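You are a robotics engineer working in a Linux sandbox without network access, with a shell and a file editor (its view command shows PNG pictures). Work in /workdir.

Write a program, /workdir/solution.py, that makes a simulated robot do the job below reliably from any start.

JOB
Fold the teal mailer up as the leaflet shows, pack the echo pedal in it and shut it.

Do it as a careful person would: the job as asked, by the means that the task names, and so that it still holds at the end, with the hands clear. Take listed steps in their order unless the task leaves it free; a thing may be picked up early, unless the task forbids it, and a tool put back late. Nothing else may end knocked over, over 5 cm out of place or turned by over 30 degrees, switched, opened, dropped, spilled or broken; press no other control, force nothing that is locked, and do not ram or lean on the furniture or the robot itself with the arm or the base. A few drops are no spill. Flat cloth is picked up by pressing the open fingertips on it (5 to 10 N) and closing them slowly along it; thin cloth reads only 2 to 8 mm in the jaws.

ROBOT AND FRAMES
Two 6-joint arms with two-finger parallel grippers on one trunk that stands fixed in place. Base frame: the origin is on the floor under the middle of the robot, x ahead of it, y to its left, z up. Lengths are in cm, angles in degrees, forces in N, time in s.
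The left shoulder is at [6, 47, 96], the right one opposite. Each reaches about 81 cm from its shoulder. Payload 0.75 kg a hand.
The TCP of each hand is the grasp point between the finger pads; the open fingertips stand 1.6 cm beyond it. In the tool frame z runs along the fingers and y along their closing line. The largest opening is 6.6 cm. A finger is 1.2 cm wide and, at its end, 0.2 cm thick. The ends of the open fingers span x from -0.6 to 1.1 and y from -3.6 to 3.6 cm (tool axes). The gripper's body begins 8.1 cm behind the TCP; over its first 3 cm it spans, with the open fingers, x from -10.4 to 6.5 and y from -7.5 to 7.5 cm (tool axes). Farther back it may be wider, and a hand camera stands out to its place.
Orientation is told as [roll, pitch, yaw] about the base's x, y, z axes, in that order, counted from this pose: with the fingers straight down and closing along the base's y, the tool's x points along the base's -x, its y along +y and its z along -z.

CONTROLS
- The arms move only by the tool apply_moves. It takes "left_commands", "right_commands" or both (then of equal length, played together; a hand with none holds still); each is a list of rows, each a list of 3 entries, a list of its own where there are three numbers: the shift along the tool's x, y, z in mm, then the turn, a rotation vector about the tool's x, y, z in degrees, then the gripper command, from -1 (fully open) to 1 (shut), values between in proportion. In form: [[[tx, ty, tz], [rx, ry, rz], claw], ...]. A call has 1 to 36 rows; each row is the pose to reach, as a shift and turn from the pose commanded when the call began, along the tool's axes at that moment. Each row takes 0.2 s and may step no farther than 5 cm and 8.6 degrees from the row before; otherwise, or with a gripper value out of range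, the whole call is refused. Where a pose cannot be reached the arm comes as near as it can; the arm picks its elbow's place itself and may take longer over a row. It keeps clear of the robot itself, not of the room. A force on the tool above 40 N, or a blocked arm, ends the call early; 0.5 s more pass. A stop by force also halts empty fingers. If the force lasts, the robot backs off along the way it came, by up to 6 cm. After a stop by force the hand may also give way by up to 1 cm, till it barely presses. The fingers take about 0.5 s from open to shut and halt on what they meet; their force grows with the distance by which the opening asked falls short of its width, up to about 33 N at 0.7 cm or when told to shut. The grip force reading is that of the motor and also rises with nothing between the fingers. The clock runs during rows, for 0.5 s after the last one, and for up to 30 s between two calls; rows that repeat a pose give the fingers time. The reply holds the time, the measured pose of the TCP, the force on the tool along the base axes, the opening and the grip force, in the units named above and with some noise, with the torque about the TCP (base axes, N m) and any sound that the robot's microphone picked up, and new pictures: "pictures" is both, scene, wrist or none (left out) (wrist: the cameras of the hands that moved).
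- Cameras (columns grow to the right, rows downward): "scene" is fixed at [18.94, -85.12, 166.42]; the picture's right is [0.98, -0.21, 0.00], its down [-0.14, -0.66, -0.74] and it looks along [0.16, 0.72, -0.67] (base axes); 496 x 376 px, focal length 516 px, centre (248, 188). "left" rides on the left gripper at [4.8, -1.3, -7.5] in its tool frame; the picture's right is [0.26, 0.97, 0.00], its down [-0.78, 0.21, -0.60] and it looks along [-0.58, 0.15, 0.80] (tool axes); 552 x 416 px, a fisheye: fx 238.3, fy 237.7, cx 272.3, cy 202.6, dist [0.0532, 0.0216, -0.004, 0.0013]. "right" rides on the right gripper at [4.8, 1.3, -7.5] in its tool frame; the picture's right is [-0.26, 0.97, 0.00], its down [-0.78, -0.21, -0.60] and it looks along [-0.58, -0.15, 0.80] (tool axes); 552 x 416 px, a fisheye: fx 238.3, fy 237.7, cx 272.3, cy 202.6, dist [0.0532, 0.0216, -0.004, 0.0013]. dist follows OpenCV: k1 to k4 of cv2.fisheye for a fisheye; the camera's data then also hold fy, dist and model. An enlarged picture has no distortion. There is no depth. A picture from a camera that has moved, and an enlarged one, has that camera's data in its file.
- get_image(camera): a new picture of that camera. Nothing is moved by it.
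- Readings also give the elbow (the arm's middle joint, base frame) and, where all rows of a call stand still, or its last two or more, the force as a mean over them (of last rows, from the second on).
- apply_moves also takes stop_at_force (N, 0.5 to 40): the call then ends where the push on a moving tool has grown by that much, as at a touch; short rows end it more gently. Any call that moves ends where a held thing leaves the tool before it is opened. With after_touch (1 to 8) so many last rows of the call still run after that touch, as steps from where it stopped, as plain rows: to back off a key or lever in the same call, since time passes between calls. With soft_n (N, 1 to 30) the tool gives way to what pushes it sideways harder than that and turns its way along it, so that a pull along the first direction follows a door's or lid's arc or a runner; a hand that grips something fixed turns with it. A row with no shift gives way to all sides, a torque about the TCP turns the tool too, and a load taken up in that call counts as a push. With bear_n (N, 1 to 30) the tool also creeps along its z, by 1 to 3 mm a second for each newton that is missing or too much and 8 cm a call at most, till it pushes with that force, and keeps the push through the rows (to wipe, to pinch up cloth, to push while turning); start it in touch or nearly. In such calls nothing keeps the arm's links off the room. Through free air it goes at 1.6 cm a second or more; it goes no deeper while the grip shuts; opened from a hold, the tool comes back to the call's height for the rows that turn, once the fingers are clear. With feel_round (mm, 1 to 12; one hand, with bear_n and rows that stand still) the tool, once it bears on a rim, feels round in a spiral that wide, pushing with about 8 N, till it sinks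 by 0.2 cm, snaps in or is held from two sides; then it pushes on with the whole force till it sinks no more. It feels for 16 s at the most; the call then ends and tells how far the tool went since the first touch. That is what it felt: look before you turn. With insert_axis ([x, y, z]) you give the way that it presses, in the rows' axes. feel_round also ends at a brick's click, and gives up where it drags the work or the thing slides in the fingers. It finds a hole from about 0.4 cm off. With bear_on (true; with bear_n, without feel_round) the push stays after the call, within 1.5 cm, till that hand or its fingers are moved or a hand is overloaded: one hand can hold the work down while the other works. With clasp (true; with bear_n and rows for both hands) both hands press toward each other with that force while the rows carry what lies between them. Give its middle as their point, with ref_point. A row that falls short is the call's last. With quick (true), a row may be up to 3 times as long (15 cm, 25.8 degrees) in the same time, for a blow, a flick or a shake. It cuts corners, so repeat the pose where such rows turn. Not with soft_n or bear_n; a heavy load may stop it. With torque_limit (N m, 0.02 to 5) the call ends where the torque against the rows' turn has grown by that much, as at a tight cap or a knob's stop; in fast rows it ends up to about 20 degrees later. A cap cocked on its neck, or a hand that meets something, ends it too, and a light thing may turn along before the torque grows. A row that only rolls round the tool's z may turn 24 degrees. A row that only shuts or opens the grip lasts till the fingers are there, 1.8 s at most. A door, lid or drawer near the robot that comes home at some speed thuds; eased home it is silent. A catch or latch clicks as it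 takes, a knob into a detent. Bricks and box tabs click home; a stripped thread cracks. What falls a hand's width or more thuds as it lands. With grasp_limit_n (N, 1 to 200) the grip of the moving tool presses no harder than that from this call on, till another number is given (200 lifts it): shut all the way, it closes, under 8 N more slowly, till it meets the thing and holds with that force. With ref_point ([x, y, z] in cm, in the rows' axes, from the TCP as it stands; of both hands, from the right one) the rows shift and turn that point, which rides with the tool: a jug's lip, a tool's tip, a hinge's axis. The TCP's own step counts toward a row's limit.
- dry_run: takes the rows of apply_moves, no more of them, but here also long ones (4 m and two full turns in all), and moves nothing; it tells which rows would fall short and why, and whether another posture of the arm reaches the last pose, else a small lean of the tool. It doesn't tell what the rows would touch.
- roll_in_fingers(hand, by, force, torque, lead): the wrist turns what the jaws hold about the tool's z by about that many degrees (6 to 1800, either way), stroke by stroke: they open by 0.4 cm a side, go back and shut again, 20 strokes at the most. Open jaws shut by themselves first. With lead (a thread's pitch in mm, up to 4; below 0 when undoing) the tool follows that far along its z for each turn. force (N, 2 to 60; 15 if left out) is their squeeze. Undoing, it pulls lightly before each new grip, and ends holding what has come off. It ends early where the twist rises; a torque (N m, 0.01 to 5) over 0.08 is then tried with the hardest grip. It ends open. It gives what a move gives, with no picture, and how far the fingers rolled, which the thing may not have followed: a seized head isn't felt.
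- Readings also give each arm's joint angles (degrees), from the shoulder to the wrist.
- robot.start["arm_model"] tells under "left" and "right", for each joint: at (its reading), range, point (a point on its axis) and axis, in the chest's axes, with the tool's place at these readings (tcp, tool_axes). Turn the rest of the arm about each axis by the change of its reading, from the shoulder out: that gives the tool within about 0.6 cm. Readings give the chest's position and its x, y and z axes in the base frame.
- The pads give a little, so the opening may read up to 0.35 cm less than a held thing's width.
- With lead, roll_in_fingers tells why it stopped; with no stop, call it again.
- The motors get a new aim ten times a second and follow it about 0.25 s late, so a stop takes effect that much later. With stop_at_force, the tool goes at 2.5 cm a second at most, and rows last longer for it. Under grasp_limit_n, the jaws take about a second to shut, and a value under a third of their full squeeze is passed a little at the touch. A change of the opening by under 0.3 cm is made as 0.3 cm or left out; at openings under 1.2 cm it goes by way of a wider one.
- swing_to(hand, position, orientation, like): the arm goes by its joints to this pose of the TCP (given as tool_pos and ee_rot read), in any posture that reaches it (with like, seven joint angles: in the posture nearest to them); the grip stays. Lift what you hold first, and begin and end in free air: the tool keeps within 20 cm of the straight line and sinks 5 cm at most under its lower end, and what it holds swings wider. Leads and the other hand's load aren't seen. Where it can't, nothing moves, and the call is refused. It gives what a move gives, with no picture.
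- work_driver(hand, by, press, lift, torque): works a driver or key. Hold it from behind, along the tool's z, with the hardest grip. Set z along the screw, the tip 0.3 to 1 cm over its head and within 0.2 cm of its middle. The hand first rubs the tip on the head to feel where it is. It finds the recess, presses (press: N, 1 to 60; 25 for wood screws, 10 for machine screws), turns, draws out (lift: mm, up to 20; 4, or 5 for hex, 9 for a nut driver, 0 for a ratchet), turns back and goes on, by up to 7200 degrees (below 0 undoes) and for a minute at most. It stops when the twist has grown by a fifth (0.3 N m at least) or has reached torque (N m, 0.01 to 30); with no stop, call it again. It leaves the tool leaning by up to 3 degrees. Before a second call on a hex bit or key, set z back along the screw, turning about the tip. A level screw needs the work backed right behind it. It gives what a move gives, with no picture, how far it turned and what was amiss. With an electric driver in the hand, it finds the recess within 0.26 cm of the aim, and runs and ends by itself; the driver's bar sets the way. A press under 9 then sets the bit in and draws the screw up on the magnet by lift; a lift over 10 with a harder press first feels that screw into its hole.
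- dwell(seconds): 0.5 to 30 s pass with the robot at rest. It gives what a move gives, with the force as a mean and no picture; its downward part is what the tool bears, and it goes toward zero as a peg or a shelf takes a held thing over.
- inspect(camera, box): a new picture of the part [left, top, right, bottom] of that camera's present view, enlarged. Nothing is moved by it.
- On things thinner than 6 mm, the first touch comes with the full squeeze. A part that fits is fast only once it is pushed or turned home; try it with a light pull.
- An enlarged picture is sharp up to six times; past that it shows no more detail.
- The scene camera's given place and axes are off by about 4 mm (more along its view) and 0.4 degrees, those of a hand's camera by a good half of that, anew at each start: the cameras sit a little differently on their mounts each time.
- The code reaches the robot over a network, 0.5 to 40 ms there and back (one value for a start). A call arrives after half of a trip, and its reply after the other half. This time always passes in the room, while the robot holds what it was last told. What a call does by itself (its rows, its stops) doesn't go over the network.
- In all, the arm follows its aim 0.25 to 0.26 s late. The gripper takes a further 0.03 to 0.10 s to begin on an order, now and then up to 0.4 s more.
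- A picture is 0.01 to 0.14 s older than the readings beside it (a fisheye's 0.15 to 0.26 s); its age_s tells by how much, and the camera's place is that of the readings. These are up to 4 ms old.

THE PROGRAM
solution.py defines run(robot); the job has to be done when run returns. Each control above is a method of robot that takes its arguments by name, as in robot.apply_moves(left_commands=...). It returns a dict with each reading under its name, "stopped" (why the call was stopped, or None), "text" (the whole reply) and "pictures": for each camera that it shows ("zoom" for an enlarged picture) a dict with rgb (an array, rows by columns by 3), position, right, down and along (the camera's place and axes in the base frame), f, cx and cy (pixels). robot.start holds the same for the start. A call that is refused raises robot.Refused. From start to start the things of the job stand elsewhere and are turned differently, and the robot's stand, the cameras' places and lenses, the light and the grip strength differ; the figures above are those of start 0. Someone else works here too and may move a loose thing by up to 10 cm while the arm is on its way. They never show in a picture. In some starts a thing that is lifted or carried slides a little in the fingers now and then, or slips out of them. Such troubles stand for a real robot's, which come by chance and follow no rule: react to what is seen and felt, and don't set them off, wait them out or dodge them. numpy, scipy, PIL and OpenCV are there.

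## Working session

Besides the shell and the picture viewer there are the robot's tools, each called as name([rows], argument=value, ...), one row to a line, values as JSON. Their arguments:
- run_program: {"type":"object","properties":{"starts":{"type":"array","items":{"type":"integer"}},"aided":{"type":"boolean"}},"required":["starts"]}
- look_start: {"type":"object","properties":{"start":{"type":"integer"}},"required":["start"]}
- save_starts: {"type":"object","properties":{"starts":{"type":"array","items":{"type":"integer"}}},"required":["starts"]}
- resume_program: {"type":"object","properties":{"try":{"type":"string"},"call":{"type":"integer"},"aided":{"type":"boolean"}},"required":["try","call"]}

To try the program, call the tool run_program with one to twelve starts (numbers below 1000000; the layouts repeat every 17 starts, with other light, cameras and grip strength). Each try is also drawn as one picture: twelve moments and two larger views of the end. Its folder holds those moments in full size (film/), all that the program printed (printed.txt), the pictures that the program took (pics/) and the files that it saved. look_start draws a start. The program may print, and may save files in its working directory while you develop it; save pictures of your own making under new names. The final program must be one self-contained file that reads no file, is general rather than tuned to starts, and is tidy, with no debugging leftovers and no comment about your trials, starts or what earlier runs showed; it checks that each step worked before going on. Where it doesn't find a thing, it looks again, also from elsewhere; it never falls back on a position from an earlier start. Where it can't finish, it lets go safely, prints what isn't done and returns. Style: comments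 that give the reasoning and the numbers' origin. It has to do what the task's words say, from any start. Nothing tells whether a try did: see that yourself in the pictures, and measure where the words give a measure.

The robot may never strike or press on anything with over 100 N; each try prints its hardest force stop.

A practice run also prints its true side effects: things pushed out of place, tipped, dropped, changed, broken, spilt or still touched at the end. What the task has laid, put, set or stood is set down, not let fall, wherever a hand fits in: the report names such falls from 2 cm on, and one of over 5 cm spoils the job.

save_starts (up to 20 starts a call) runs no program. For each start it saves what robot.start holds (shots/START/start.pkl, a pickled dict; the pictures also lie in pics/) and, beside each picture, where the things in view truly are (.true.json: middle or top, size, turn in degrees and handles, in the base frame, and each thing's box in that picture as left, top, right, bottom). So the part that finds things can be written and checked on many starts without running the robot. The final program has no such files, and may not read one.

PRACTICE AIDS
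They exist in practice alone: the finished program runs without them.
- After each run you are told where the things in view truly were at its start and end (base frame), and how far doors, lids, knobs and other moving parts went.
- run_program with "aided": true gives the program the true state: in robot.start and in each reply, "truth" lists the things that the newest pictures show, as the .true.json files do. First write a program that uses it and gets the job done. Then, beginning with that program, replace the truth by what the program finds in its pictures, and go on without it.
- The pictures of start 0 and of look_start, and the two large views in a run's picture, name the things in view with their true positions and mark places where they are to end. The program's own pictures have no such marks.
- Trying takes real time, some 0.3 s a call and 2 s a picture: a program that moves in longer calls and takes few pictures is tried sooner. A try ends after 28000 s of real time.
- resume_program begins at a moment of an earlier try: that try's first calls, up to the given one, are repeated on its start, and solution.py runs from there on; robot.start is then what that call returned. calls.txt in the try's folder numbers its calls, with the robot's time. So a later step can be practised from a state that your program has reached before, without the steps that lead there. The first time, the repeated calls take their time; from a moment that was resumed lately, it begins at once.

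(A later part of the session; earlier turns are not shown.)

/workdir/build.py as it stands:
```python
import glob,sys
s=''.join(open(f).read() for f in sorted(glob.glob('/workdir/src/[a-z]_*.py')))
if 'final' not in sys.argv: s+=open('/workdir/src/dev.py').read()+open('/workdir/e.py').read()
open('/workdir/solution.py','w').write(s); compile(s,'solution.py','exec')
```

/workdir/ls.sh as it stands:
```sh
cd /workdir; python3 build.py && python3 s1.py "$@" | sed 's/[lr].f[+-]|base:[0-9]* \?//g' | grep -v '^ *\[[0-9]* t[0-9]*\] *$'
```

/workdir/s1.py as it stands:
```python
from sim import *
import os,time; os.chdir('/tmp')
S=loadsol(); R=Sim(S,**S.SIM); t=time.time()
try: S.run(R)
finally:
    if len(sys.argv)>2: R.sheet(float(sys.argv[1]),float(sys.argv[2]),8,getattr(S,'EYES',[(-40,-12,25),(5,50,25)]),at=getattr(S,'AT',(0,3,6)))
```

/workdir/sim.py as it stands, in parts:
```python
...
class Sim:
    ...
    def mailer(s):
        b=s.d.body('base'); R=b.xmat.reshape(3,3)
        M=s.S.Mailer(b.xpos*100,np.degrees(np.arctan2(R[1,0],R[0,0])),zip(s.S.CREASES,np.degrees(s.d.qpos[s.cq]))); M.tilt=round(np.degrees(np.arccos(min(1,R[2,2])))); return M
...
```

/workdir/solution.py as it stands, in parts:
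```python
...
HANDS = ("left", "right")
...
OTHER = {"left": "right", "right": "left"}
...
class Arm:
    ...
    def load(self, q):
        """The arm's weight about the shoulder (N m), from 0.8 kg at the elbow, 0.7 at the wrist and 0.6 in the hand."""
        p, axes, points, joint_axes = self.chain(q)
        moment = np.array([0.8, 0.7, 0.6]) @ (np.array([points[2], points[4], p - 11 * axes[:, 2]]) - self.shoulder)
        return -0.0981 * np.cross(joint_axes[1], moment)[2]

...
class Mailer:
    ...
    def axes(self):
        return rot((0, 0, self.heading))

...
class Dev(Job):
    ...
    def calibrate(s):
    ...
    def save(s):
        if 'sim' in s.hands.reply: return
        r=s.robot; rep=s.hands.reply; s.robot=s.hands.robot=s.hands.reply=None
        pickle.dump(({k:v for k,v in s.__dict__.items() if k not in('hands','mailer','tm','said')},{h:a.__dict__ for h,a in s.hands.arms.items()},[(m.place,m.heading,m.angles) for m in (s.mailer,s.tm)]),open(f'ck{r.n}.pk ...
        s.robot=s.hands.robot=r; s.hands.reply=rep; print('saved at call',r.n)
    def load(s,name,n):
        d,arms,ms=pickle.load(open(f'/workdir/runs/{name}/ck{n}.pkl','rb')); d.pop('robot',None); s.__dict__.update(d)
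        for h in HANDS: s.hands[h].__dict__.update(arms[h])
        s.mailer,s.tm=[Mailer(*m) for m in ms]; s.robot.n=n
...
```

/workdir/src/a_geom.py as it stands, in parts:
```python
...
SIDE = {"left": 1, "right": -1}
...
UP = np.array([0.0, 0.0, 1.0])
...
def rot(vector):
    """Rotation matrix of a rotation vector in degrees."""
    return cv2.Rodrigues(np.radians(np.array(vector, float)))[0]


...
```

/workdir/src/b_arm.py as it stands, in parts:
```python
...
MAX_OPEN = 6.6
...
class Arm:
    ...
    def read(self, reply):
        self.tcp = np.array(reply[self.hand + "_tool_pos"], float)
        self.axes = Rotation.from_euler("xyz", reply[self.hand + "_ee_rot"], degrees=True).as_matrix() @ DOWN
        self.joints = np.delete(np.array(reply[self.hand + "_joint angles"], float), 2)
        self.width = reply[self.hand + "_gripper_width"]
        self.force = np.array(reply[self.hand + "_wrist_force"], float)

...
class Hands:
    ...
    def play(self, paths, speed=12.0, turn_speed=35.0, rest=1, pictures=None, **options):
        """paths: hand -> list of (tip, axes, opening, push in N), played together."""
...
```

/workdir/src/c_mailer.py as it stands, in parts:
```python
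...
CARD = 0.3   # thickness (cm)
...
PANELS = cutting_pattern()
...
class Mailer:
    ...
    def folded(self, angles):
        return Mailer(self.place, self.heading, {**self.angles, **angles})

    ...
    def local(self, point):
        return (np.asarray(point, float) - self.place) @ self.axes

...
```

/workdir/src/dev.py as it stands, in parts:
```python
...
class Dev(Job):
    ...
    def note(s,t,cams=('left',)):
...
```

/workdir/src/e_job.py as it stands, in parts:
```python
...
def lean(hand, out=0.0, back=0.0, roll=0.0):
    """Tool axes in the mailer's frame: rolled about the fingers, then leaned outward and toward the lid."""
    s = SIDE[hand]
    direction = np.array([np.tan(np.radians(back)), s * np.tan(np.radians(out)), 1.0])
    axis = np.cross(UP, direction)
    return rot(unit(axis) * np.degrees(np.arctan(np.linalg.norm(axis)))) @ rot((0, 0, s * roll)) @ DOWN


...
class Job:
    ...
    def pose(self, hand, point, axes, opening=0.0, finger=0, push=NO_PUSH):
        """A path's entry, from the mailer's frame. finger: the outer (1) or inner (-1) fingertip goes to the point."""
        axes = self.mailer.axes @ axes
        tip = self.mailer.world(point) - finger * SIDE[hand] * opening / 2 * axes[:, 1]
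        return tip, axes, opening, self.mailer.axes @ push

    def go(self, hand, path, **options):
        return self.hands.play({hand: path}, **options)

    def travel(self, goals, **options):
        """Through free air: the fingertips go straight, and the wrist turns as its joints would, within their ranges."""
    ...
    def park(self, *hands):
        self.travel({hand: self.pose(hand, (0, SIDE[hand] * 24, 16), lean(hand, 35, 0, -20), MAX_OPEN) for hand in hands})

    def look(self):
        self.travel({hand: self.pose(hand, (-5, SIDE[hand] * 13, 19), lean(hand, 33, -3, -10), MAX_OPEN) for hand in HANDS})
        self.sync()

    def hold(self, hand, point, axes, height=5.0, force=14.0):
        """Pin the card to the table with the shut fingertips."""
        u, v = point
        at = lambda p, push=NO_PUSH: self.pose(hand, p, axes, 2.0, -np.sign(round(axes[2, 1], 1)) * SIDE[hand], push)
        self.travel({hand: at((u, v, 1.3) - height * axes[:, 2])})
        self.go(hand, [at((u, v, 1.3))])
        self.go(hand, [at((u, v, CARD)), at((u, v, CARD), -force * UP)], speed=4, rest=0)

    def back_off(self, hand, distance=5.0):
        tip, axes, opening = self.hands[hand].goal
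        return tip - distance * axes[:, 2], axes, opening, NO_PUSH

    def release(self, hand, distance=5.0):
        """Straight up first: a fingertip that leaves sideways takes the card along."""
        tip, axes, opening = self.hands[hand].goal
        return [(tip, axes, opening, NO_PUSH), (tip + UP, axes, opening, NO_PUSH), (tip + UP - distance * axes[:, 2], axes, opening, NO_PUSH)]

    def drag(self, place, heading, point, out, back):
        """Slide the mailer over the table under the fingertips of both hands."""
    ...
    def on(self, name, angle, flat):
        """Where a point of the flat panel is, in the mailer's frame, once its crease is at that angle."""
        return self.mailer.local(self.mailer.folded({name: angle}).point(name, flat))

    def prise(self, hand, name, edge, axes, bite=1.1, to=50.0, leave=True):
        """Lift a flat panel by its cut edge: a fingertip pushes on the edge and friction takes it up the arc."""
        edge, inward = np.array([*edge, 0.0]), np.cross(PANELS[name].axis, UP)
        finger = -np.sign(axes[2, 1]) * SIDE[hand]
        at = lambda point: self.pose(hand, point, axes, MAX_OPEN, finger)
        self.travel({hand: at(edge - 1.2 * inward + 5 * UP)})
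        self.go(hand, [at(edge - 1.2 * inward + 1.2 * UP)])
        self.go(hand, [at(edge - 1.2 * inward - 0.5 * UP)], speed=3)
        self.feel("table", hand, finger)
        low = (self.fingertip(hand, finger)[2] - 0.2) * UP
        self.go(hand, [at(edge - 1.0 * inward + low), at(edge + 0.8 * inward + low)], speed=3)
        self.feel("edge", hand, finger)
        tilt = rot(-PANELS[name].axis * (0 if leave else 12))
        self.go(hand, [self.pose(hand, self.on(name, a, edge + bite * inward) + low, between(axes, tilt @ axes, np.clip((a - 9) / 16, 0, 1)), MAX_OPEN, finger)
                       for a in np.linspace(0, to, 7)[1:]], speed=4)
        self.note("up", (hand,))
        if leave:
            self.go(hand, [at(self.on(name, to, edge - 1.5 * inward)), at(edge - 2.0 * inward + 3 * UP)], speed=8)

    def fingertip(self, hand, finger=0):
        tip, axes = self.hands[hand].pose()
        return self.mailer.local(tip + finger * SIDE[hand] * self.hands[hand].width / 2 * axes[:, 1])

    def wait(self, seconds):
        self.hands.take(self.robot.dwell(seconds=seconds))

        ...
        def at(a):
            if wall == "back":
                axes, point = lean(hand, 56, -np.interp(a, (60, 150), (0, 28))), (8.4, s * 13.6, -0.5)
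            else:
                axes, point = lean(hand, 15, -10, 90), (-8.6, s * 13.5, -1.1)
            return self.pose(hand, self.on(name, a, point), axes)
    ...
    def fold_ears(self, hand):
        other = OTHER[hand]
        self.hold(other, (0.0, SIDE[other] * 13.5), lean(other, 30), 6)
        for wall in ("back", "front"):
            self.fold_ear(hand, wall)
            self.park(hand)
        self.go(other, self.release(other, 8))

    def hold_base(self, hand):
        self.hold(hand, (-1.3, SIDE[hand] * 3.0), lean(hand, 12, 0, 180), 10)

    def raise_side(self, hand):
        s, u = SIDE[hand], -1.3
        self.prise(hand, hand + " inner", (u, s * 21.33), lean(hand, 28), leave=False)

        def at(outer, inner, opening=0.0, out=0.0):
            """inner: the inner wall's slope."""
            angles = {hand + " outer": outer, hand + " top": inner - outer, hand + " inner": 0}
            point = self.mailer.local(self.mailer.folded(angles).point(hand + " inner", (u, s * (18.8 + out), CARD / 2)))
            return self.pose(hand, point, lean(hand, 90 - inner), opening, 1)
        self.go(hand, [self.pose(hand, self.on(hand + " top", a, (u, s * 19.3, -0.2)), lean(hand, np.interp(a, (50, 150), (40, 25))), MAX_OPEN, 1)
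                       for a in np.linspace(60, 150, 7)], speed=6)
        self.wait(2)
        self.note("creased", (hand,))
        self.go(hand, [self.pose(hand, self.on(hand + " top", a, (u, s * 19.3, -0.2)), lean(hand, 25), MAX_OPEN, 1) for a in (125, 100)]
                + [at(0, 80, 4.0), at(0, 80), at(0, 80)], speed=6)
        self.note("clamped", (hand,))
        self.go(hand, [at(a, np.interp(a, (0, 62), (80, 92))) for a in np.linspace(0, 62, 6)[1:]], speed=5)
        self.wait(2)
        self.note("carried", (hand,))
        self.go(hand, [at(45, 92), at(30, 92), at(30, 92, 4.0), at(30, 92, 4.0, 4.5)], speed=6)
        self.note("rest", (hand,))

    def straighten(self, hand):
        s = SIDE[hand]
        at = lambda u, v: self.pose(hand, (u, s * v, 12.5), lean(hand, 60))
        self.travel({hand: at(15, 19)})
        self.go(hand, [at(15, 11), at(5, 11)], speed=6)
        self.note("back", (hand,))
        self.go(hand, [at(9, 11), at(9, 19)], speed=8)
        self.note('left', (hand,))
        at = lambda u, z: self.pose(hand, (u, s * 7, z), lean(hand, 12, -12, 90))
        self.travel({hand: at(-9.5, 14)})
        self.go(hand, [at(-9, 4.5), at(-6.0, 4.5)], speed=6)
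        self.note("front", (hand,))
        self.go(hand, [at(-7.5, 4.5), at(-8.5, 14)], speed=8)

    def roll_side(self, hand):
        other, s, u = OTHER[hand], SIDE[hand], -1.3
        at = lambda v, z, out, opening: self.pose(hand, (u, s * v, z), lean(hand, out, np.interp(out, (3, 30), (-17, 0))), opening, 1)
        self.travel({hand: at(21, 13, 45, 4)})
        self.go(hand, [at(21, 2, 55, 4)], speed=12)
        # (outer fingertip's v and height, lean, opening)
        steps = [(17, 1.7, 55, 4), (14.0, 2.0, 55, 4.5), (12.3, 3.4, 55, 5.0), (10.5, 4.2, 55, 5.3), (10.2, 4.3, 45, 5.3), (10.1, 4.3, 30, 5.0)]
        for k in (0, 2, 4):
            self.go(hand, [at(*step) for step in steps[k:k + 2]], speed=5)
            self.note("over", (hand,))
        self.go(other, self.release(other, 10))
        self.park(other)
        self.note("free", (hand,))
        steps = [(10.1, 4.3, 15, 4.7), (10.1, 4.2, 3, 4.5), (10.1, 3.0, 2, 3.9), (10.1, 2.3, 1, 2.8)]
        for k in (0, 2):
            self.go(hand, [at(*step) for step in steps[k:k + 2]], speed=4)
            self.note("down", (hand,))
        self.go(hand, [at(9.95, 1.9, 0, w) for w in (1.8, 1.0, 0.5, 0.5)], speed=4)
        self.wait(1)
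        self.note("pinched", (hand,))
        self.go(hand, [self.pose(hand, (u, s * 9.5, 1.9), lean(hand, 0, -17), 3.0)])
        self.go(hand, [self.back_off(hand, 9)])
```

```bash
cd /workdir && python3 - <<'E'
s=open('src/e_job.py').read()
old=s[s.index('        self.go(hand, [self.pose(hand, self.on(hand + " top", a, (u, s * 19.3, -0.2)), lean(hand, np.interp'):s.index("    def straighten")]
s=s.replace(old,'''        self.go(hand, [at(5, 50, MAX_OPEN, 0.5), at(5, 50), at(5, 50)], speed=4)
        self.note("clamped", (hand,))
        self.go(hand, [at(2, a) for a in (70, 90, 110)], speed=5)
        self.wait(3)
        self.note("creased", (hand,))
        self.go(hand, [at(a, np.interp(a, (2, 62), (110, 100))) for a in np.linspace(2, 62, 6)[1:]], speed=5)
        self.wait(2)
        self.note("carried", (hand,))
        self.go(hand, [at(45, 96), at(30, 92), at(30, 92, 4.0), at(30, 92, 4.0, 4.5)], speed=6)
        self.note("rest", (hand,))

''')
s=s.replace("return self.pose(hand, point, lean(hand, 90 - inner), opening, 1)","return self.pose(hand, point, rot((s * (inner - 90), 0, 0)) @ lean(hand, 0, np.interp(inner, (50, 51), (-8, -8))), opening, 1)")
s=s.replace("np.interp(inner, (50, 51), (-8, -8))","-8")
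s=s.replace("(u, s * 21.33), lean(hand, 28), leave","(u, s * 21.6), lean(hand, 28), leave")
s=s.replace("-1.3","-3.1").replace("np.interp(out, (3, 30), (-17, 0))","np.interp(out, (3, 30), (-10, 0))").replace("lean(hand, 0, -17)","lean(hand, 0, -10)")
open('src/e_job.py','w').write(s)
E
grep -n "3\.1" src/e_job.py | cut -c1-120; sh ls.sh | cut -c1-210
```

```text
185:        self.hold(hand, (-3.1, SIDE[hand] * 3.0), lean(hand, 12, 0, 180), 10)
188:        s, u = SIDE[hand], -3.1
222:        other, s, u = OTHER[hand], SIDE[hand], -3.1
4 sync [38.00 1.00 h-2.0] front78 back80 l.fe86 l.be86 r.fe86 r.be86
   [12 t24] l.f+|Linner:4
13 up [38.1 0.7 h-2] back73 l.I37 l[ 0.5 0.9 -0.1]F[ 0 10 7]
   [14 t29] l.f-|Linner:25
14 clamped [38.2 0.4 h-3] back67 lid-2 l.W4 l.I51 l[0.4 0.3 0.4]F[1 4 0]
   [15 t32] l.rail~r.rail=0.1
16 creased l.W6 l.I102 l[0.2 0. 0.4]F[1 0 1]
18 carried back74 l.O49 l.W1 l.I55
19 rest back72 l.O25 l.I62
21 back back91 lid8 l.wg8
22 left back72 lid-1 l.wg1
   [24 t56] l.cam~r.rail=0.2
24 front front91
28 over front82 l.O45 l.W10 l.I96
29 over l.O72 l.W3 l.I71
30 over back66 l.O77 l.W7 l.I90
32 free
   [33 t82] l.f-|Linner:7 Lback_ear|Linner:20
33 down [38.1 0.7 h-2] back72 l.O92 l.I99 l.fe94 l.be111 l[ 0. -0.6 0.7]F[ 0 -1 3]
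   [34 t83] Lfront_ear|Louter:15 l.f+|Louter:36 Lfront_ear|Linner:49 Lback_ear|Louter:7
34 down front79 back76 l.O95 l.W-2 l.I115 l.fe113 l.be108 l[ 0.3 -1.2 2.5]F[-8 7 22]
   [35 t85] Lfront_ear|Ltop:6 Lback_ear|Ltop:76 click left
36 pinched [38.4 0.0 h-2] front81 back80 l.O90 l.W56 l.I124 l.fe89 l.be90 l[ 0.6 -1.1 2.1]F[ 0 -2 8]
39 sync [38.37 0.04 h-2.0] front81 back81 l.O90 l.W57 l.I121 l.fe89 l.be90 r.fe86 r.be86
   [48 t111] r.f-|Rinner:18
48 up [38.5 0.4 h-2] r.I36 r[ 0.6 -0.9 -0.2]F[ 1 -10  7]
   [49 t112] r.f-|right_inner:39
  STOP 49 force
GIVEUP force
```

```bash
cd /workdir && python3 - <<'E'
s=open('src/e_job.py').read()
a=s.index('        tilt = rot(-PANELS[name].axis'); b=s.index('    def fingertip')
s=s[:a]+'''        self.go(hand, [at(self.on(name, a, edge + bite * inward) + low) for a in np.linspace(0, to, 7)[1:]], speed=4)
        self.note("up", (hand,))
        self.go(hand, [at(self.on(name, to, edge - 1.5 * inward)), at(edge - 2.0 * inward + 3 * UP)], speed=8)

'''+s[b:]
s=s.replace(", to=50.0, leave=True):",", to=50.0):")
a=s.index('    def raise_side'); b=s.index('    def straighten')
s=s[:a]+'''    def raise_side(self, hand):
        s, u = SIDE[hand], -3.1
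        self.prise(hand, hand + " top", (u, s * 21.6), lean(hand, 28), 1.0, 60)
        self.note("prised", (hand,))
        low = lambda v, z: self.pose(hand, (u, s * v, z), lean(hand, 45), MAX_OPEN, 1)
        behind = lambda a: self.pose(hand, self.on(hand + " top", a, (u, s * 19.0, -0.1)), lean(hand, np.interp(a, (50, 150), (45, 25))), MAX_OPEN, 1)
        self.go(hand, [low(23.5, 0.5), low(19.5, 0.5)] + [behind(a) for a in np.linspace(25, 150, 9)], speed=6)
        self.wait(2)
        self.note("creased", (hand,))

        def at(outer, inner, opening=0.0, out=0.0):
            """inner: the inner wall's slope."""
            angles = {hand + " outer": outer, hand + " top": inner - outer, hand + " inner": 0}
            point = self.mailer.local(self.mailer.folded(angles).point(hand + " inner", (u, s * (19.2 + out), CARD / 2)))
            return self.pose(hand, point, lean(hand, 90 - inner, -8), opening, 1)
        self.go(hand, [behind(125), behind(100), at(0, 80, 4.0), at(0, 80), at(0, 80)], speed=6)
        self.note("clamped", (hand,))
        self.go(hand, [at(a, np.interp(a, (0, 62), (80, 90))) for a in np.linspace(0, 62, 6)[1:]], speed=5)
        self.wait(2)
        self.note("carried", (hand,))
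        self.go(hand, [at(45, 90), at(30, 90), at(30, 90, 4.0), at(30, 90, 4.0, 4.0)], speed=6)
        self.note("rest", (hand,))

'''+s[b:]
open('src/e_job.py','w').write(s)
E
sh ls.sh | cut -c1-210
```

```text
4 sync [38.00 1.00 h-2.0] front78 back80 l.fe86 l.be86 r.fe86 r.be86
   [12 t24] l.f+|Linner:4
13 up back73 l.I61 l[0.4 0.2 0.3]F[0 3 5]
14 prised l.I29
16 creased l.W63 l.I93
   [17 t38] l.f+|Linner:28 l.f-|Linner:27
17 clamped l.W30 l.I56
19 carried back71 l.O55 l.W24 l.I16
20 rest back69 l.O28 l.W32 l.I43
22 back back91 lid7 l.wg8
23 left back69 lid-1 l.wg1
   [25 t61] l.cam~r.rail=0.1
25 front front92 l.fe88
29 over front82 l.O43 l.W48 l.I61
30 over back67 l.O77 l.W37 l.I50
31 over [38.0 0.8 h-2] l.O82 l.W40 l.I53
33 free [38.2 -0.3 h-0] back70 l.O67 l.W45 l.I59
   [34 t87] l.f-|Linner:7 Lback_ear|Linner:13
34 down [38.2 0.5 h-1] back81 l.O90 l.W35 l.I71 l.be134 l[ 0. -0.6 0.8]F[ 0 -2 4]
   [35 t88] l.f+|Louter:35 back|Louter:25 Lback_ear|Louter:24
35 down front80 back83 l.O95 l.W-7 l.I116 l.fe117 l.be127 l[ 0.3 -1.4 2.6]F[-8 6 34]
   [36 t90] Lfront_ear|Louter:6 Lfront_ear|Linner:16 click left
37 pinched [38.4 -0.1 h-1] front82 l.O91 l.W45 l.I134 l.fe90 l.be90 l[ 0.7 -1.3 2.4]F[ 0 -1 11]
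40 sync [38.34 -0.05 h-1.3] front82 back84 l.O91 l.W46 l.I131 l.fe90 l.be90 r.fe86 r.be86
   [49 t116] r.f-|Rinner:12
49 up r.I62 r[ 0.4 -0.2 0.3]F[ 0 -3 5]
50 prised r.I29
52 creased r.W63 r.I94
   [53 t126] r.f-|Rinner:29 r.f+|Rinner:26
53 clamped r.W28 r.I58
55 carried back82 r.O55 r.W26 r.I15
56 rest l.W49 l.I129 r.O28 r.W33 r.I39
58 back back91 lid7 l.W51 l.I126 r.wg8
59 left back81 lid-1 r.wg1
   [61 t150] l.rail~r.cam=0.2
61 front front92 r.fe88
65 over front81 r.O33 r.W50 r.I64
66 over [38.1 0.1 h-3] l.W53 l.I125 r.O78 r.W35 r.I44
67 over [37.9 0.0 h-4] r.O84 r.W40 r.I50 r.be88
69 free [38.0 1.0 h-6] r.O71 r.W45 r.I56
   [70 t175] r.f+|Rinner:4 Rfront_ear|Rinner:4 Rback_ear|Rinner:4
70 down [37.9 0.5 h-4] front84 back84 r.O83 r.I74 r.fe105 r.be105 r[0.1 0.2 0.5]F[0 0 1]
   [71 t177] r.dummy~flap=0.8 r.dummy~lid=0.8 r.dummy~Rwing=0.8
71 down [37.5 0.0 h-2] back86 r.O87 r.W67 r.I86 r.fe89 r.be89
   [72 t179] Rfront_ear|Rinner:4 Rback_ear|Rinner:5 r.f-|Router:13 r.f+|Rinner:13 click right
73 pinched r.O90 r.W69 r.I111
76 sync [37.53 0.04 h-1.4] front85 back85 l.O90 l.W53 l.I125 l.fe89 l.be89 r.O89 r.W70 r.I108 r.fe89 r.be89
```

```bash
cd /workdir && python3 - <<'E'
s=open('src/e_job.py').read()
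s=s.replace("self.hold(hand, (-3.1, SIDE[hand] * 3.0), lean(hand, 12, 0, 180), 10)","self.hold(hand, (-1.5, SIDE[hand] * 4.6), lean(hand, 15, -5, 90), 10)")
s=s.replace("s, u = SIDE[hand], -3.1","s, u = SIDE[hand], -1.2").replace("SIDE[hand], -3.1","SIDE[hand], -1.2").replace("(u, s * 21.6), lean(hand, 28), 1.0, 60","(u, s * 21.33), lean(hand, 28), 1.0, 60")
s=s.replace("np.interp(out, (3, 30), (-10, 0))","np.interp(out, (3, 30), (-17, 0))").replace("lean(hand, 0, -10)","lean(hand, 0, -17)")
s=s.replace('''        self.go(other, self.release(other, 10))
        self.park(other)
        self.note("free", (hand,))
''','')
s=s.replace("        other, s, u = OTHER[hand], SIDE[hand], -1.2\n","        s, u = SIDE[hand], -1.2\n")
s=s.replace("self.pose(hand, p, axes, 2.0, -np.sign(round(axes[2, 1], 1)) * SIDE[hand], push)","self.pose(hand, p, axes, 1.2, -np.sign(round(axes[2, 1], 1)) * SIDE[hand], push)")
s=s.replace("(u, s * 7, z), lean(hand, 12, -12, 90)","(u, s * 7.5, z), lean(hand, 22, -12, 90)")
open('src/e_job.py','w').write(s)
E
cat > e.py <<'E'
SIM=dict(place=(38,1),heading=-2,angles={'back':83,'front':82,'left back ear':86,'right back ear':86,'left front ear':86,'right front ear':86})
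def steps(J):
    if 'sim' in J.hands.reply: J.calibrate(); J.park(*HANDS)
    else:
        J.load('025_start10',89); J.look()
        for h in HANDS:
            J.park(h); J.fold_ears(h); J.look(); J.save()
        J.drag((38,1),0,(0,14),30,0)
    J.look(); J.save()
    for h in HANDS:
        J.park(h); J.hold_base(OTHER[h]); J.raise_side(h); J.save(); J.straighten(h); J.roll_side(h); J.go(OTHER[h],J.release(OTHER[h],10)); J.look(); J.save()
E
sh ls.sh | cut -c1-210; python3 -c "
import solution as S,numpy as np
print(S.lean('left',15,-5,90).round(2),S.lean('right',15,-5,90).round(2))"
```

```text
4 sync [38.00 1.00 h-2.0] front82 back83 l.fe86 l.be86 r.fe86 r.be86
   [12 t23] l.f+|Linner:5
13 up back70 lid-2 l.O42 l.W-6 l.I-15
14 prised l.O18 l.W-11 l.I-19
16 creased l.O63 l.W-5 l.I-14
   [17 t36] l.f+|Linner:25 l.f-|Linner:30
17 clamped l.O30 l.W14 l.I30 l[-0.2 -0.7 -0.1]F[ 1 -7 -4]
19 carried [37.9 1.5 h-2] TILT5 l.O64 l.W7 l.I12 r.O5 l[-0.2 0.1 -0.6]F[ 1 -1 -5] r[-0.  0.2 0.5]F[-1 1 19]
20 rest l.O31 l.I14 r.O0
   [22 t50] r.rail|Rwing:1 r.rail|lid:2 r.rail~lid=-0.0 r.rail~Rwing=-0.0
22 back back88 lid4 l.wg33
23 left back71 lid-2 l.wg16
   [25 t59] l LIMIT slack25 q[ 10.  20. 140.]
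25 front front92 l.fe88
   [26 t61] l LIMIT slack24 q[ 10.  20. 130.]
29 over front86
   [30 t72] l.cam~Linner=0.8
30 over l.O84 l.W-3 l.I2
31 over l.O90 l.W7 l.I13 l.fe91 l.be91
   [32 t76] l.cam~Linner=0.2
32 down
   [33 t78] l.f+|Louter:15 Lfront_ear|Louter:4 l.cam|Linner:24
33 down front74 back72 l.O99 l.W-30 l.I44 l.fe121 l.be119 l[ 0.3 -0.5 1.6]F[-3 3 10]
   [34 t79] front|Louter:11 Lback_ear|Louter:10 back|Louter:9 l.f-|Linner:20 l.f-|Louter:5 l.f-|Ltop:5
35 pinched front52 back49 l.O113 l.W-31 l.I13 l.fe124 l.be123 l[ 0.4 -1.4 2.2]F[-3 0 15]
   [36 t81] back|Louter:14 l.rail~Linner=0.4
39 sync [38.41 0.77 h1.6 TILT37] front61 back38 lid-1 l.O71 l.W-27 l.I14 l.fe91 l.be90 l.wg16 r.fe86 r.be86
   [42 t97] l.dummy~Linner=0.8
   [43 t99] l.dummy|Linner:3
48 up [37.0 1.1 h-7] TILT17 back30 lid-3 l.O75 l.W-29 l.I10 l[-0.4 0.6 -1.3]F[0 0 0]
49 prised TILT17 l[-0.4 0.6 -1.3]F[0 0 0]
51 creased TILT17 l[-0.4 0.6 -1.3]F[0 0 0]
52 clamped TILT17 l[-0.4 0.6 -1.3]F[0 0 0]
54 carried TILT17 l[-0.4 0.6 -1.3]F[0 0 0]
55 rest TILT17 l[-0.4 0.6 -1.3]F[0 0 0]
57 back TILT17 l[-0.4 0.6 -1.3]F[0 0 0]
58 left TILT17 l[-0.4 0.6 -1.3]F[0 0 0]
60 front TILT16 front68 l.O72 r.fe84 l[-0.4 0.6 -1.3]F[0 0 0]
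64 over TILT17 front65 l.I12 l.fe89 l[-0.4 0.6 -1.3]F[0 0 0]
65 over TILT17 l[-0.4 0.6 -1.3]F[0 0 0]
66 over TILT17 l[-0.4 0.6 -1.3]F[0 0 0]
67 down TILT17 l[-0.4 0.6 -1.3]F[0 0 0]
68 down TILT17 l.be89 l[-0.4 0.6 -1.3]F[0 0 0]
70 pinched TILT17 l[-0.4 0.6 -1.3]F[0 0 0]
74 sync [37.50 0.93 h-6.6 TILT29] front62 back31 lid-3 l.O71 l.W-28 l.I12 l.fe89 l.be89 l.wg15 r.fe83 r.be86
[[-0.01 -1.    0.08]
 [-0.97 -0.01 -0.26]
 [ 0.26 -0.08 -0.96]] [[-0.01  1.    0.08]
 [ 0.97 -0.01  0.26]
 [ 0.26  0.08 -0.96]]
```

```bash
cd /workdir && python3 - <<'E'
s=open('src/e_job.py').read()
s=s[:s.index("    def hold_base(self")]
s+='''    def on_front(self, hand, opening=0.0, out=0.0, tilt=0.0):
        """The hand's pose as it holds the front wall by its faces, the box tipped about its edge on this hand's side."""
        s = SIDE[hand]
        turn, edge, axes = rot((-s * tilt, 0, 0)), np.array([0, s * 9.9, 0]), lean(hand, 25, 0, -90)
        point = np.array([-5.9, s * 4.5, 2.4]) - out * axes[:, 2]
        return self.pose(hand, edge + turn @ (point - edge) + 0.03 * tilt * UP, turn @ axes, opening)

    def hold_front(self, hand):
        self.travel({hand: self.on_front(hand, 4.0, 7.0)})
        self.go(hand, [self.on_front(hand, 4.0), self.on_front(hand), self.on_front(hand)], speed=8)

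    def let_front_go(self, hand):
        self.go(hand, [self.on_front(hand, 3.0), self.on_front(hand, 3.0, 8.0)])

    def raise_side(self, hand):
        other, s, u = OTHER[hand], SIDE[hand], -1.2
        up, down = self.on_front(other, tilt=7), self.on_front(other)
        low = lambda v, z, opening=MAX_OPEN: self.pose(hand, (u, s * v, z), lean(hand, 45), opening, 1)
        behind = lambda a: self.pose(hand, self.on(hand + " top", a, (u, s * 19.0, -0.1)), lean(hand, np.interp(a, (50, 150), (45, 25))), MAX_OPEN, 1)
        self.travel({hand: low(24.5, 8)})
        self.hands.play({hand: [low(23.5, 1.0), low(19.5, 1.0)], other: [up, up]}, speed=8)
        self.note("under", (hand,))
        self.go(other, [down], speed=4)
        self.go(hand, [behind(a) for a in np.linspace(25, 150, 9)], speed=6)
        self.wait(2)
        self.note("creased", (hand,))
        self.go(hand, [behind(110), low(18, 4), low(19, 1.0, 1.0)], speed=8)
        self.go(other, [up], speed=4)
        self.go(hand, [low(13.8, 1.0, 1.0)], speed=8)
        self.note("under", (hand,))
        beneath = lambda a: self.pose(hand, self.on(hand + " outer", a, (u, s * 13.9, -0.1)), lean(hand, 45), 1.0, 1)
        self.hands.play({hand: [beneath(20)], other: [down]}, speed=4)
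        self.go(hand, [beneath(a) for a in (35, 50, 65)], speed=6)
        self.wait(1)
        self.note("raised", (hand,))
        self.go(hand, [beneath(45), low(17, 2.0, 1.0), low(21, 4, 1.0)], speed=8)
        self.note("rest", (hand,))

    def straighten(self, hand):
        s = SIDE[hand]
        at = lambda u, v: self.pose(hand, (u, s * v, 12.5), lean(hand, 60))
        self.travel({hand: at(3, 21)})
        self.go(hand, [at(15, 19), at(15, 10)], speed=12)
        self.go(hand, [at(5, 10)], speed=6)
        self.note("back", (hand,))
        self.go(hand, [at(9, 10), at(9, 19)], speed=8)
        self.note('left', (hand,))

    def roll_side(self, hand):
        s, u = SIDE[hand], -1.2
        at = lambda v, z, out, opening: self.pose(hand, (u, s * v, z), lean(hand, out, np.interp(out, (3, 30), (-17, 0))), opening, 1)
        self.travel({hand: at(21, 10, 45, 4)})
        self.go(hand, [at(20, 2, 55, 4)], speed=12)
        # (outer fingertip's v and height, lean, opening)
        steps = [(17, 1.7, 55, 4), (14.0, 2.0, 55, 4.5), (12.3, 3.4, 55, 5.0), (10.5, 4.2, 55, 5.3), (10.2, 4.3, 45, 5.3), (10.1, 4.3, 30, 5.0),
                 (10.1, 4.3, 15, 4.7), (10.1, 4.2, 3, 4.5), (10.1, 3.0, 2, 3.9), (10.1, 2.3, 1, 2.8)]
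        for k in range(0, 10, 2):
            self.go(hand, [at(*step) for step in steps[k:k + 2]], speed=5)
            self.note("over", (hand,))
        self.go(hand, [at(9.95, 1.9, 0, w) for w in (1.8, 1.0, 0.5, 0.5)], speed=4)
        self.wait(1)
        self.note("pinched", (hand,))
        self.go(hand, [self.pose(hand, (u, s * 9.5, 1.9), lean(hand, 0, -17), 3.0)])
        self.go(hand, [self.back_off(hand, 9)])
'''
open('src/e_job.py','w').write(s)
E
sed -i 's/J.hold_base(OTHER\[h\])/J.hold_front(OTHER[h])/; s/J.go(OTHER\[h\],J.release(OTHER\[h\],10))/J.let_front_go(OTHER[h])/' e.py; sh ls.sh | cut -c1-210
```

```text
4 sync [38.00 1.00 h-2.0] front82 back83 l.fe86 l.be86 r.fe86 r.be86
   [7 t15] r.f+|front:27 r.f-|front:27
9 under TILT2 front88 back81
   [11 t23] l.dummy~Lwing=0.8
12 creased front91
15 under [37.8 1.0 h-1] TILT3 front89
18 raised [37.9 1.3 h-1] front92 back79
19 rest
22 back back92 lid6 l.wg7
23 left back86 lid1 l.wg1
26 over
27 over back84
28 over
   [29 t57] l.dummy~flap=0.7
29 over
30 over l.fe91
32 pinched
36 sync [38.00 1.23 h-1.6] front87 back83 l.fe91 l.be86 r.fe86 r.be86
   [39 t76] l.f-|front:27 l.f+|front:27
41 under TILT2 back80
   [43 t84] r.dummy~Rwing=0.8
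44 creased front91
47 under [37.8 1.3 h-3] TILT3 front89
50 raised [37.9 1.0 h-2] front92
51 rest
54 back back92 lid6 r.wg7
55 left back85 lid0 r.wg1
58 over
59 over
60 over
   [61 t118] r.dummy~flap=0.8
61 over
62 over back83 r.fe90
64 pinched
68 sync [37.95 1.00 h-2.2] front87 back83 l.fe90 l.be86 r.fe91 r.be86
```

```bash
cd /workdir && python3 - <<'E'
s=open('src/e_job.py').read()
a=s.index('    def on_front'); b=s.index('    def hold_front')
s=s[:a]+'''    def on_front(self, hand, opening=0.0, out=0.0, lift=0.0):
        """The hand's pose as it holds the front wall by its faces."""
        axes = lean(hand, 25, 0, -90)
        return self.pose(hand, np.array([-5.9 + 0.1 * lift, SIDE[hand] * 4.5, 2.4 + lift]) - out * axes[:, 2], axes, opening)

'''+s[b:]
a=s.index('    def raise_side'); b=s.index('    def straighten')
s=s[:a]+'''    def raise_side(self, hand):
        other, s, u = OTHER[hand], SIDE[hand], -3.0
        up, down = self.on_front(other, lift=3.0), self.on_front(other)
        low = lambda v, z: self.pose(hand, (u, s * v, z), lean(hand, 45), MAX_OPEN, 1)
        behind = lambda a: self.pose(hand, self.on(hand + " top", a, (u, s * 19.0, -0.1)), lean(hand, np.interp(a, (50, 150), (45, 25))), MAX_OPEN, 1)
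        self.travel({hand: low(24.5, 8)})
        self.hands.play({hand: [low(23.5, 0.8), low(20.0, 0.8)], other: [up, up]}, speed=8)
        self.note("under", (hand,))
        self.hands.play({hand: [behind(30)], other: [down]}, speed=4)
        self.note("down", (hand,))
        self.go(hand, [behind(a) for a in np.linspace(45, 150, 8)], speed=6)
        self.wait(2)
        self.note("creased", (hand,))

        def at(outer, inner, opening=0.0, out=0.0):
            """inner: the inner wall's slope."""
            angles = {hand + " outer": outer, hand + " top": inner - outer, hand + " inner": 0}
            point = self.mailer.local(self.mailer.folded(angles).point(hand + " inner", (u, s * (19.2 + out), CARD / 2)))
            return self.pose(hand, point, lean(hand, 90 - inner, -8), opening, 1)
        self.go(hand, [behind(125), behind(100), at(0, 80, 4.0), at(0, 80), at(0, 80)], speed=6)
        self.note("clamped", (hand,))
        self.go(hand, [at(a, np.interp(a, (0, 65), (80, 90))) for a in np.linspace(0, 65, 6)[1:]], speed=5)
        self.wait(2)
        self.note("carried", (hand,))
        self.go(hand, [at(45, 90), at(30, 90), at(30, 90, 4.0), at(30, 90, 4.0, 4.0)], speed=6)
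        self.note("rest", (hand,))

'''+s[b:]
open('src/e_job.py','w').write(s)
E
sh ls.sh | cut -c1-210
```

```text
4 sync [38.00 1.00 h-2.0] front82 back83 l.fe86 l.be86 r.fe86 r.be86
   [7 t15] r.f+|front:27 r.f-|front:27
9 under TILT12 front78 back75
10 down front89 l.O10 l.W8 l.I7
12 creased l.O50 l.W5 l.I4
   [13 t27] l.f+|Linner:28 l.f-|Linner:29
13 clamped [38.1 1.4 h-2] TILT2 front91 back78 l.O26 l.W12 l.I34 l.fe88 l[ 0. -0.4 -0. ]F[ 0 -1 0] r[0. 0.2 0.4]F[0 1 1]
15 carried [38.0 1.7 h-1] TILT7 back82 l.O65 l.W5 l.I18 r.O7 r[0.1 0.3 0.6]F[ 0 -1 2]
16 rest TILT3 front88 back80 l.O53 l.I22 r.O1 r[0.1 0.3 0.6]F[0 0 0]
19 back [37.7 1.7 h0] TILT3 front91 back92 lid7 l.O32 l.W3 l.I17 l.be88 l.wg7 r[0.1 0.3 0.6]F[-1 0 -1]
20 left TILT3 front90 back82 lid0 l.wg1 r[0.1 0.3 0.6]F[0 0 0]
   [23 t51] l.cam~Linner=0.7
23 over [37.9 1.6 h-1] TILT3 l.I16 r[0.1 0.3 0.6]F[0 0 0]
24 over TILT2 l.O84 l.W-7 l.I2 r[0.1 0.3 0.6]F[-1 -2 0]
25 over TILT3 l.O91 l.W2 l.I15 l.fe90 l.be90 r[0.1 0.3 0.6]F[ 0 -1 0]
   [26 t57] l.cam|Linner:0 l.cam~Linner=-0.0
26 over TILT1 back79 l.W6 l.I23 r.O-1 r[0.1 0.3 0.6]F[ 0 -1 0]
   [27 t58] l.f+|Louter:13
27 over [38.3 1.0 h-2] TILT2 l.W-15 l.I50 l[ 0.5 -0.1 1.3]F[0 3 5] r[0.2 0.1 0.5]F[-1 -2 0]
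   [28 t60] Lfront_ear|Louter:9 l.f+|Ltop:27 l.f+|Linner:9 l.f-|Linner:35
29 pinched [38.5 0.7 h-3] TILT1 l.W-31 l.fe94 l.be92 l[ 0.8 -0.5 2.2]F[-8 13 36] r[ 0.4 -0.1 0.4]F[ 1 -4 -4]
   [30 t62] l.rail|Linner:5 l.rail~Linner=-0.0
33 sync [37.57 0.32 h2.0] front87 back78 lid-1 l.O49 l.W-19 l.I32 l.fe91 l.be91 r.fe86 r.be86
   [36 t76] l.f-|front:27 l.f+|front:27
38 under TILT12 front78 back75
39 down front89 r.O10 r.W8 r.I7
41 creased back77 r.O50 r.W5 r.I4
   [42 t88] r.f-|Rinner:28 r.f+|Rinner:29
42 clamped [37.7 -0.0 h2] TILT2 front91 back79 r.O26 r.W12 r.I35 r.fe88 l[ 0. -0.2 0.4]F[ 0 -1 2] r[ 0.  0.4 -0.1]F[ 0 2 -1]
44 carried [37.6 -0.4 h1] TILT7 back85 r.O65 r.W5 r.I18 l[ 0.1 -0.3 0.5]F[0 0 2] r[-0.2 -0.1 -0.4]F[ 0 0 -1]
45 rest TILT3 front89 back82 r.O51 r.I22 l[ 0.1 -0.3 0.5]F[0 0 0]
48 back [37.3 -0.3 h-0] TILT3 front91 back92 lid7 r.O32 r.W3 r.I18 r.be88 r.wg7 l[ 0.1 -0.3 0.5]F[ 0 0 -1]
49 left TILT3 front90 back82 lid0 r.wg1 l[ 0.1 -0.3 0.5]F[0 0 0]
   [52 t112] r.cam~Rinner=0.6
52 over [37.5 -0.2 h1] TILT3 r.O31 r.I16 l[ 0.1 -0.3 0.5]F[0 0 0]
53 over TILT2 r.O83 r.W-7 r.I2 l[ 0.1 -0.3 0.5]F[-1 2 0]
54 over TILT3 back81 r.O91 r.W1 r.I16 r.fe90 r.be90 l[ 0.1 -0.3 0.5]F[0 1 0]
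   [55 t118] r.cam|Rinner:0 r.cam~Rinner=-0.0
55 over TILT2 back78 l.be90 r.W6 r.I23 l[ 0.1 -0.3 0.5]F[0 1 0]
   [56 t120] r.f-|Router:12
56 over [38.0 0.5 h3] TILT2 front88 r.O87 r.W-2 r.I44 l[ 0.2 -0.1 0.5]F[0 2 0] r[0.6 0. 1.1]F[ 1 -1 2]
   [57 t122] r.f+|Rinner:7 r.f-|Rtop:4 r.rail|Rinner:4 r.rail~Rinner=-0.0
58 pinched TILT2 r.W-10 r.I29 l[ 0.2 -0.  0.4]F[0 1 0] r[0.4 0.1 0.5]F[ 0 -2 3]
62 sync [37.41 0.59 h0.2] front87 back79 l.O49 l.W-20 l.I31 l.fe89 l.be89 r.O49 r.W-7 r.I28 r.fe89 r.be91
```

```bash
cd /workdir && python3 - <<'E'
s=open('src/e_job.py').read()
s=s.replace("def on_front(self, hand, opening=0.0, out=0.0, lift=0.0):","def on_front(self, hand, opening=0.0, out=0.0, lift=0.0, press=0.0):")
s=s.replace("2.4 + lift]) - out * axes[:, 2], axes, opening)","2.4 + lift]) - out * axes[:, 2], axes, opening, push=-press * UP)")
a=s.index('    def raise_side'); b=s.index('    def straighten')
s=s[:a]+'''    def raise_side(self, hand):
        other, s, u = OTHER[hand], SIDE[hand], -3.0
        up, down = self.on_front(other, lift=3.0), self.on_front(other)
        low = lambda v, z: self.pose(hand, (u, s * v, z), lean(hand, 45, -8), MAX_OPEN, 1)

        def at(outer, inner, opening=0.0, out=0.0):
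            """inner: the inner wall's slope."""
            angles = {hand + " outer": outer, hand + " top": 0.7 * (inner - outer), hand + " inner": 0.3 * (inner - outer)}
            point = self.mailer.local(self.mailer.folded(angles).point(hand + " inner", (u, s * (19.0 + out), CARD / 2)))
            return self.pose(hand, point, rot((s * (inner - 90), 0, 0)) @ lean(hand, 0, -8), opening, 1)
        self.travel({hand: low(24.5, 8)})
        self.hands.play({hand: [low(23.5, 0.8), low(20.0, 0.8)], other: [up, up]}, speed=8)
        self.note("under", (hand,))
        self.hands.play({hand: [at(8, 40, MAX_OPEN)] * 2, other: [down, self.on_front(other, press=10)]}, speed=4)
        self.note("down", (hand,))
        self.go(hand, [at(8, 40), at(8, 40)], speed=6)
        self.note("clamped", (hand,))
        self.go(hand, [at(2, a) for a in (65, 90, 112)], speed=5)
        self.wait(3)
        self.note("creased", (hand,))
        self.go(hand, [at(a, np.interp(a, (2, 65), (112, 100))) for a in np.linspace(2, 65, 6)[1:]], speed=5)
        self.wait(2)
        self.note("carried", (hand,))
        self.go(hand, [at(45, 96), at(32, 92), at(32, 92, 4.0), at(32, 92, 4.0, 4.5)], speed=6)
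        self.note("rest", (hand,))

'''+s[b:]
s=s.replace("        s, u = SIDE[hand], -1.2\n","        s, u = SIDE[hand], -2.0\n").replace("(-17, 0)","(-14, 0)").replace("lean(hand, 0, -17)","lean(hand, 0, -14)")
s=s.replace('''        self.go(hand, [self.pose(hand, (u, s * 9.5, 1.9), lean(hand, 0, -14), 3.0)])
''','''        self.go(hand, [self.pose(hand, (u, s * 9.5, 1.9), lean(hand, 0, -14), 0, push=-20 * UP)], speed=4)
        self.note("pushed", (hand,))
        self.go(hand, [self.pose(hand, (u, s * 9.5, 1.9), lean(hand, 0, -14), w) for w in (0, 3)])
''')
open('src/e_job.py','w').write(s)
E
sh ls.sh | cut -c1-210
```

```text
4 sync [38.00 1.00 h-2.0] front82 back83 l.fe86 l.be86 r.fe86 r.be86
   [7 t15] r.f+|front:27 r.f-|front:27
9 under TILT12 front78 back75
10 down front89 l.O16 l.W8 l.I7
   [11 t23] l.f+|Linner:28 l.f-|Linner:28
11 clamped TILT1 back72 lid-2 l.O17 l.I9 l[ 0.1 -0.2 0.4]F[ 0 -2 -1]
13 creased l.O6 l.W79 l.I27
15 carried TILT1 back75 l.O63 l.W31 l.I7
16 rest l.O35 l.W43 l.I14
19 back front90 back92 lid7 l.be88 l.wg7
20 left back87 lid1 l.wg1
23 over l.O57 l.W75 l.I23 l.fe88
24 over l.O81 l.W48 l.I17
25 over l.O88 l.W61 l.I21
   [26 t56] l.dummy~flap=0.5
26 over l.O90 l.W84 l.I29 l.fe90 l.be90
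27 over l.W104 l.I46
   [28 t60] l.f-|Linner:14 l.f+|Louter:14 base|Linner:5 Lfront_ear|Linner:4 Lback_ear|Linner:4 click left
29 pinched l.O89 l.W97 l.I84 l[ 0.3 -0.2 0.4]F[0 1 0]
   [30 t62] base|Linner:10
30 pushed
34 sync [37.99 0.94 h-2.1] front89 back85 l.O89 l.W97 l.I82 l.fe89 l.be89 r.fe86 r.be86
   [37 t79] l.f+|front:27 l.f-|front:27
39 under [37.6 0.7 h-4] TILT12 front83 back84 l.W91 l.I88 r.O2
40 down [37.9 0.8 h-3] front91 l.W93 l.I86 r.O16 r.W8 r.I7
   [41 t87] r.f-|Rinner:27 r.f+|Rinner:28
41 clamped TILT1 r.O18 r.I9 r[0.1 0.3 0.4]F[0 1 0]
   [42 t90] r LIMIT slack28 q[ 80.  20. -30.]
43 creased r.O8 r.W61 r.I47
45 carried TILT1 r.O63 r.W24 r.I17 r.fe88
46 rest r.O35 r.W32 r.I27
49 back back92 lid6 r.wg6
50 left lid1 l.W94 l.I84 r.wg1
53 over back84 r.O57 r.W60 r.I45
54 over r.O80 r.W37 r.I31
55 over r.O87 r.W48 r.I39 r.be89
   [56 t120] r.dummy~flap=0.8
56 over r.O90 r.W65 r.I51
57 over [37.9 1.0 h-3] r.O88 r.W96 r.I56
   [58 t123] Rfront_ear|Rinner:4 Rback_ear|Rinner:5 r.f+|Rinner:14 r.f-|Router:14 click right
59 pinched front89 r.I84
   [60 t126] base|Rinner:8
60 pushed back87 l.W96 l.I82 r.W98 r.I83
64 sync [37.92 1.08 h-2.5] front90 back85 l.O89 l.W96 l.I82 l.fe89 l.be89 r.O89 r.W96 r.I83 r.fe89 r.be89
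```

```bash
cd /workdir
python3 build.py
```

```text
(no output)
```

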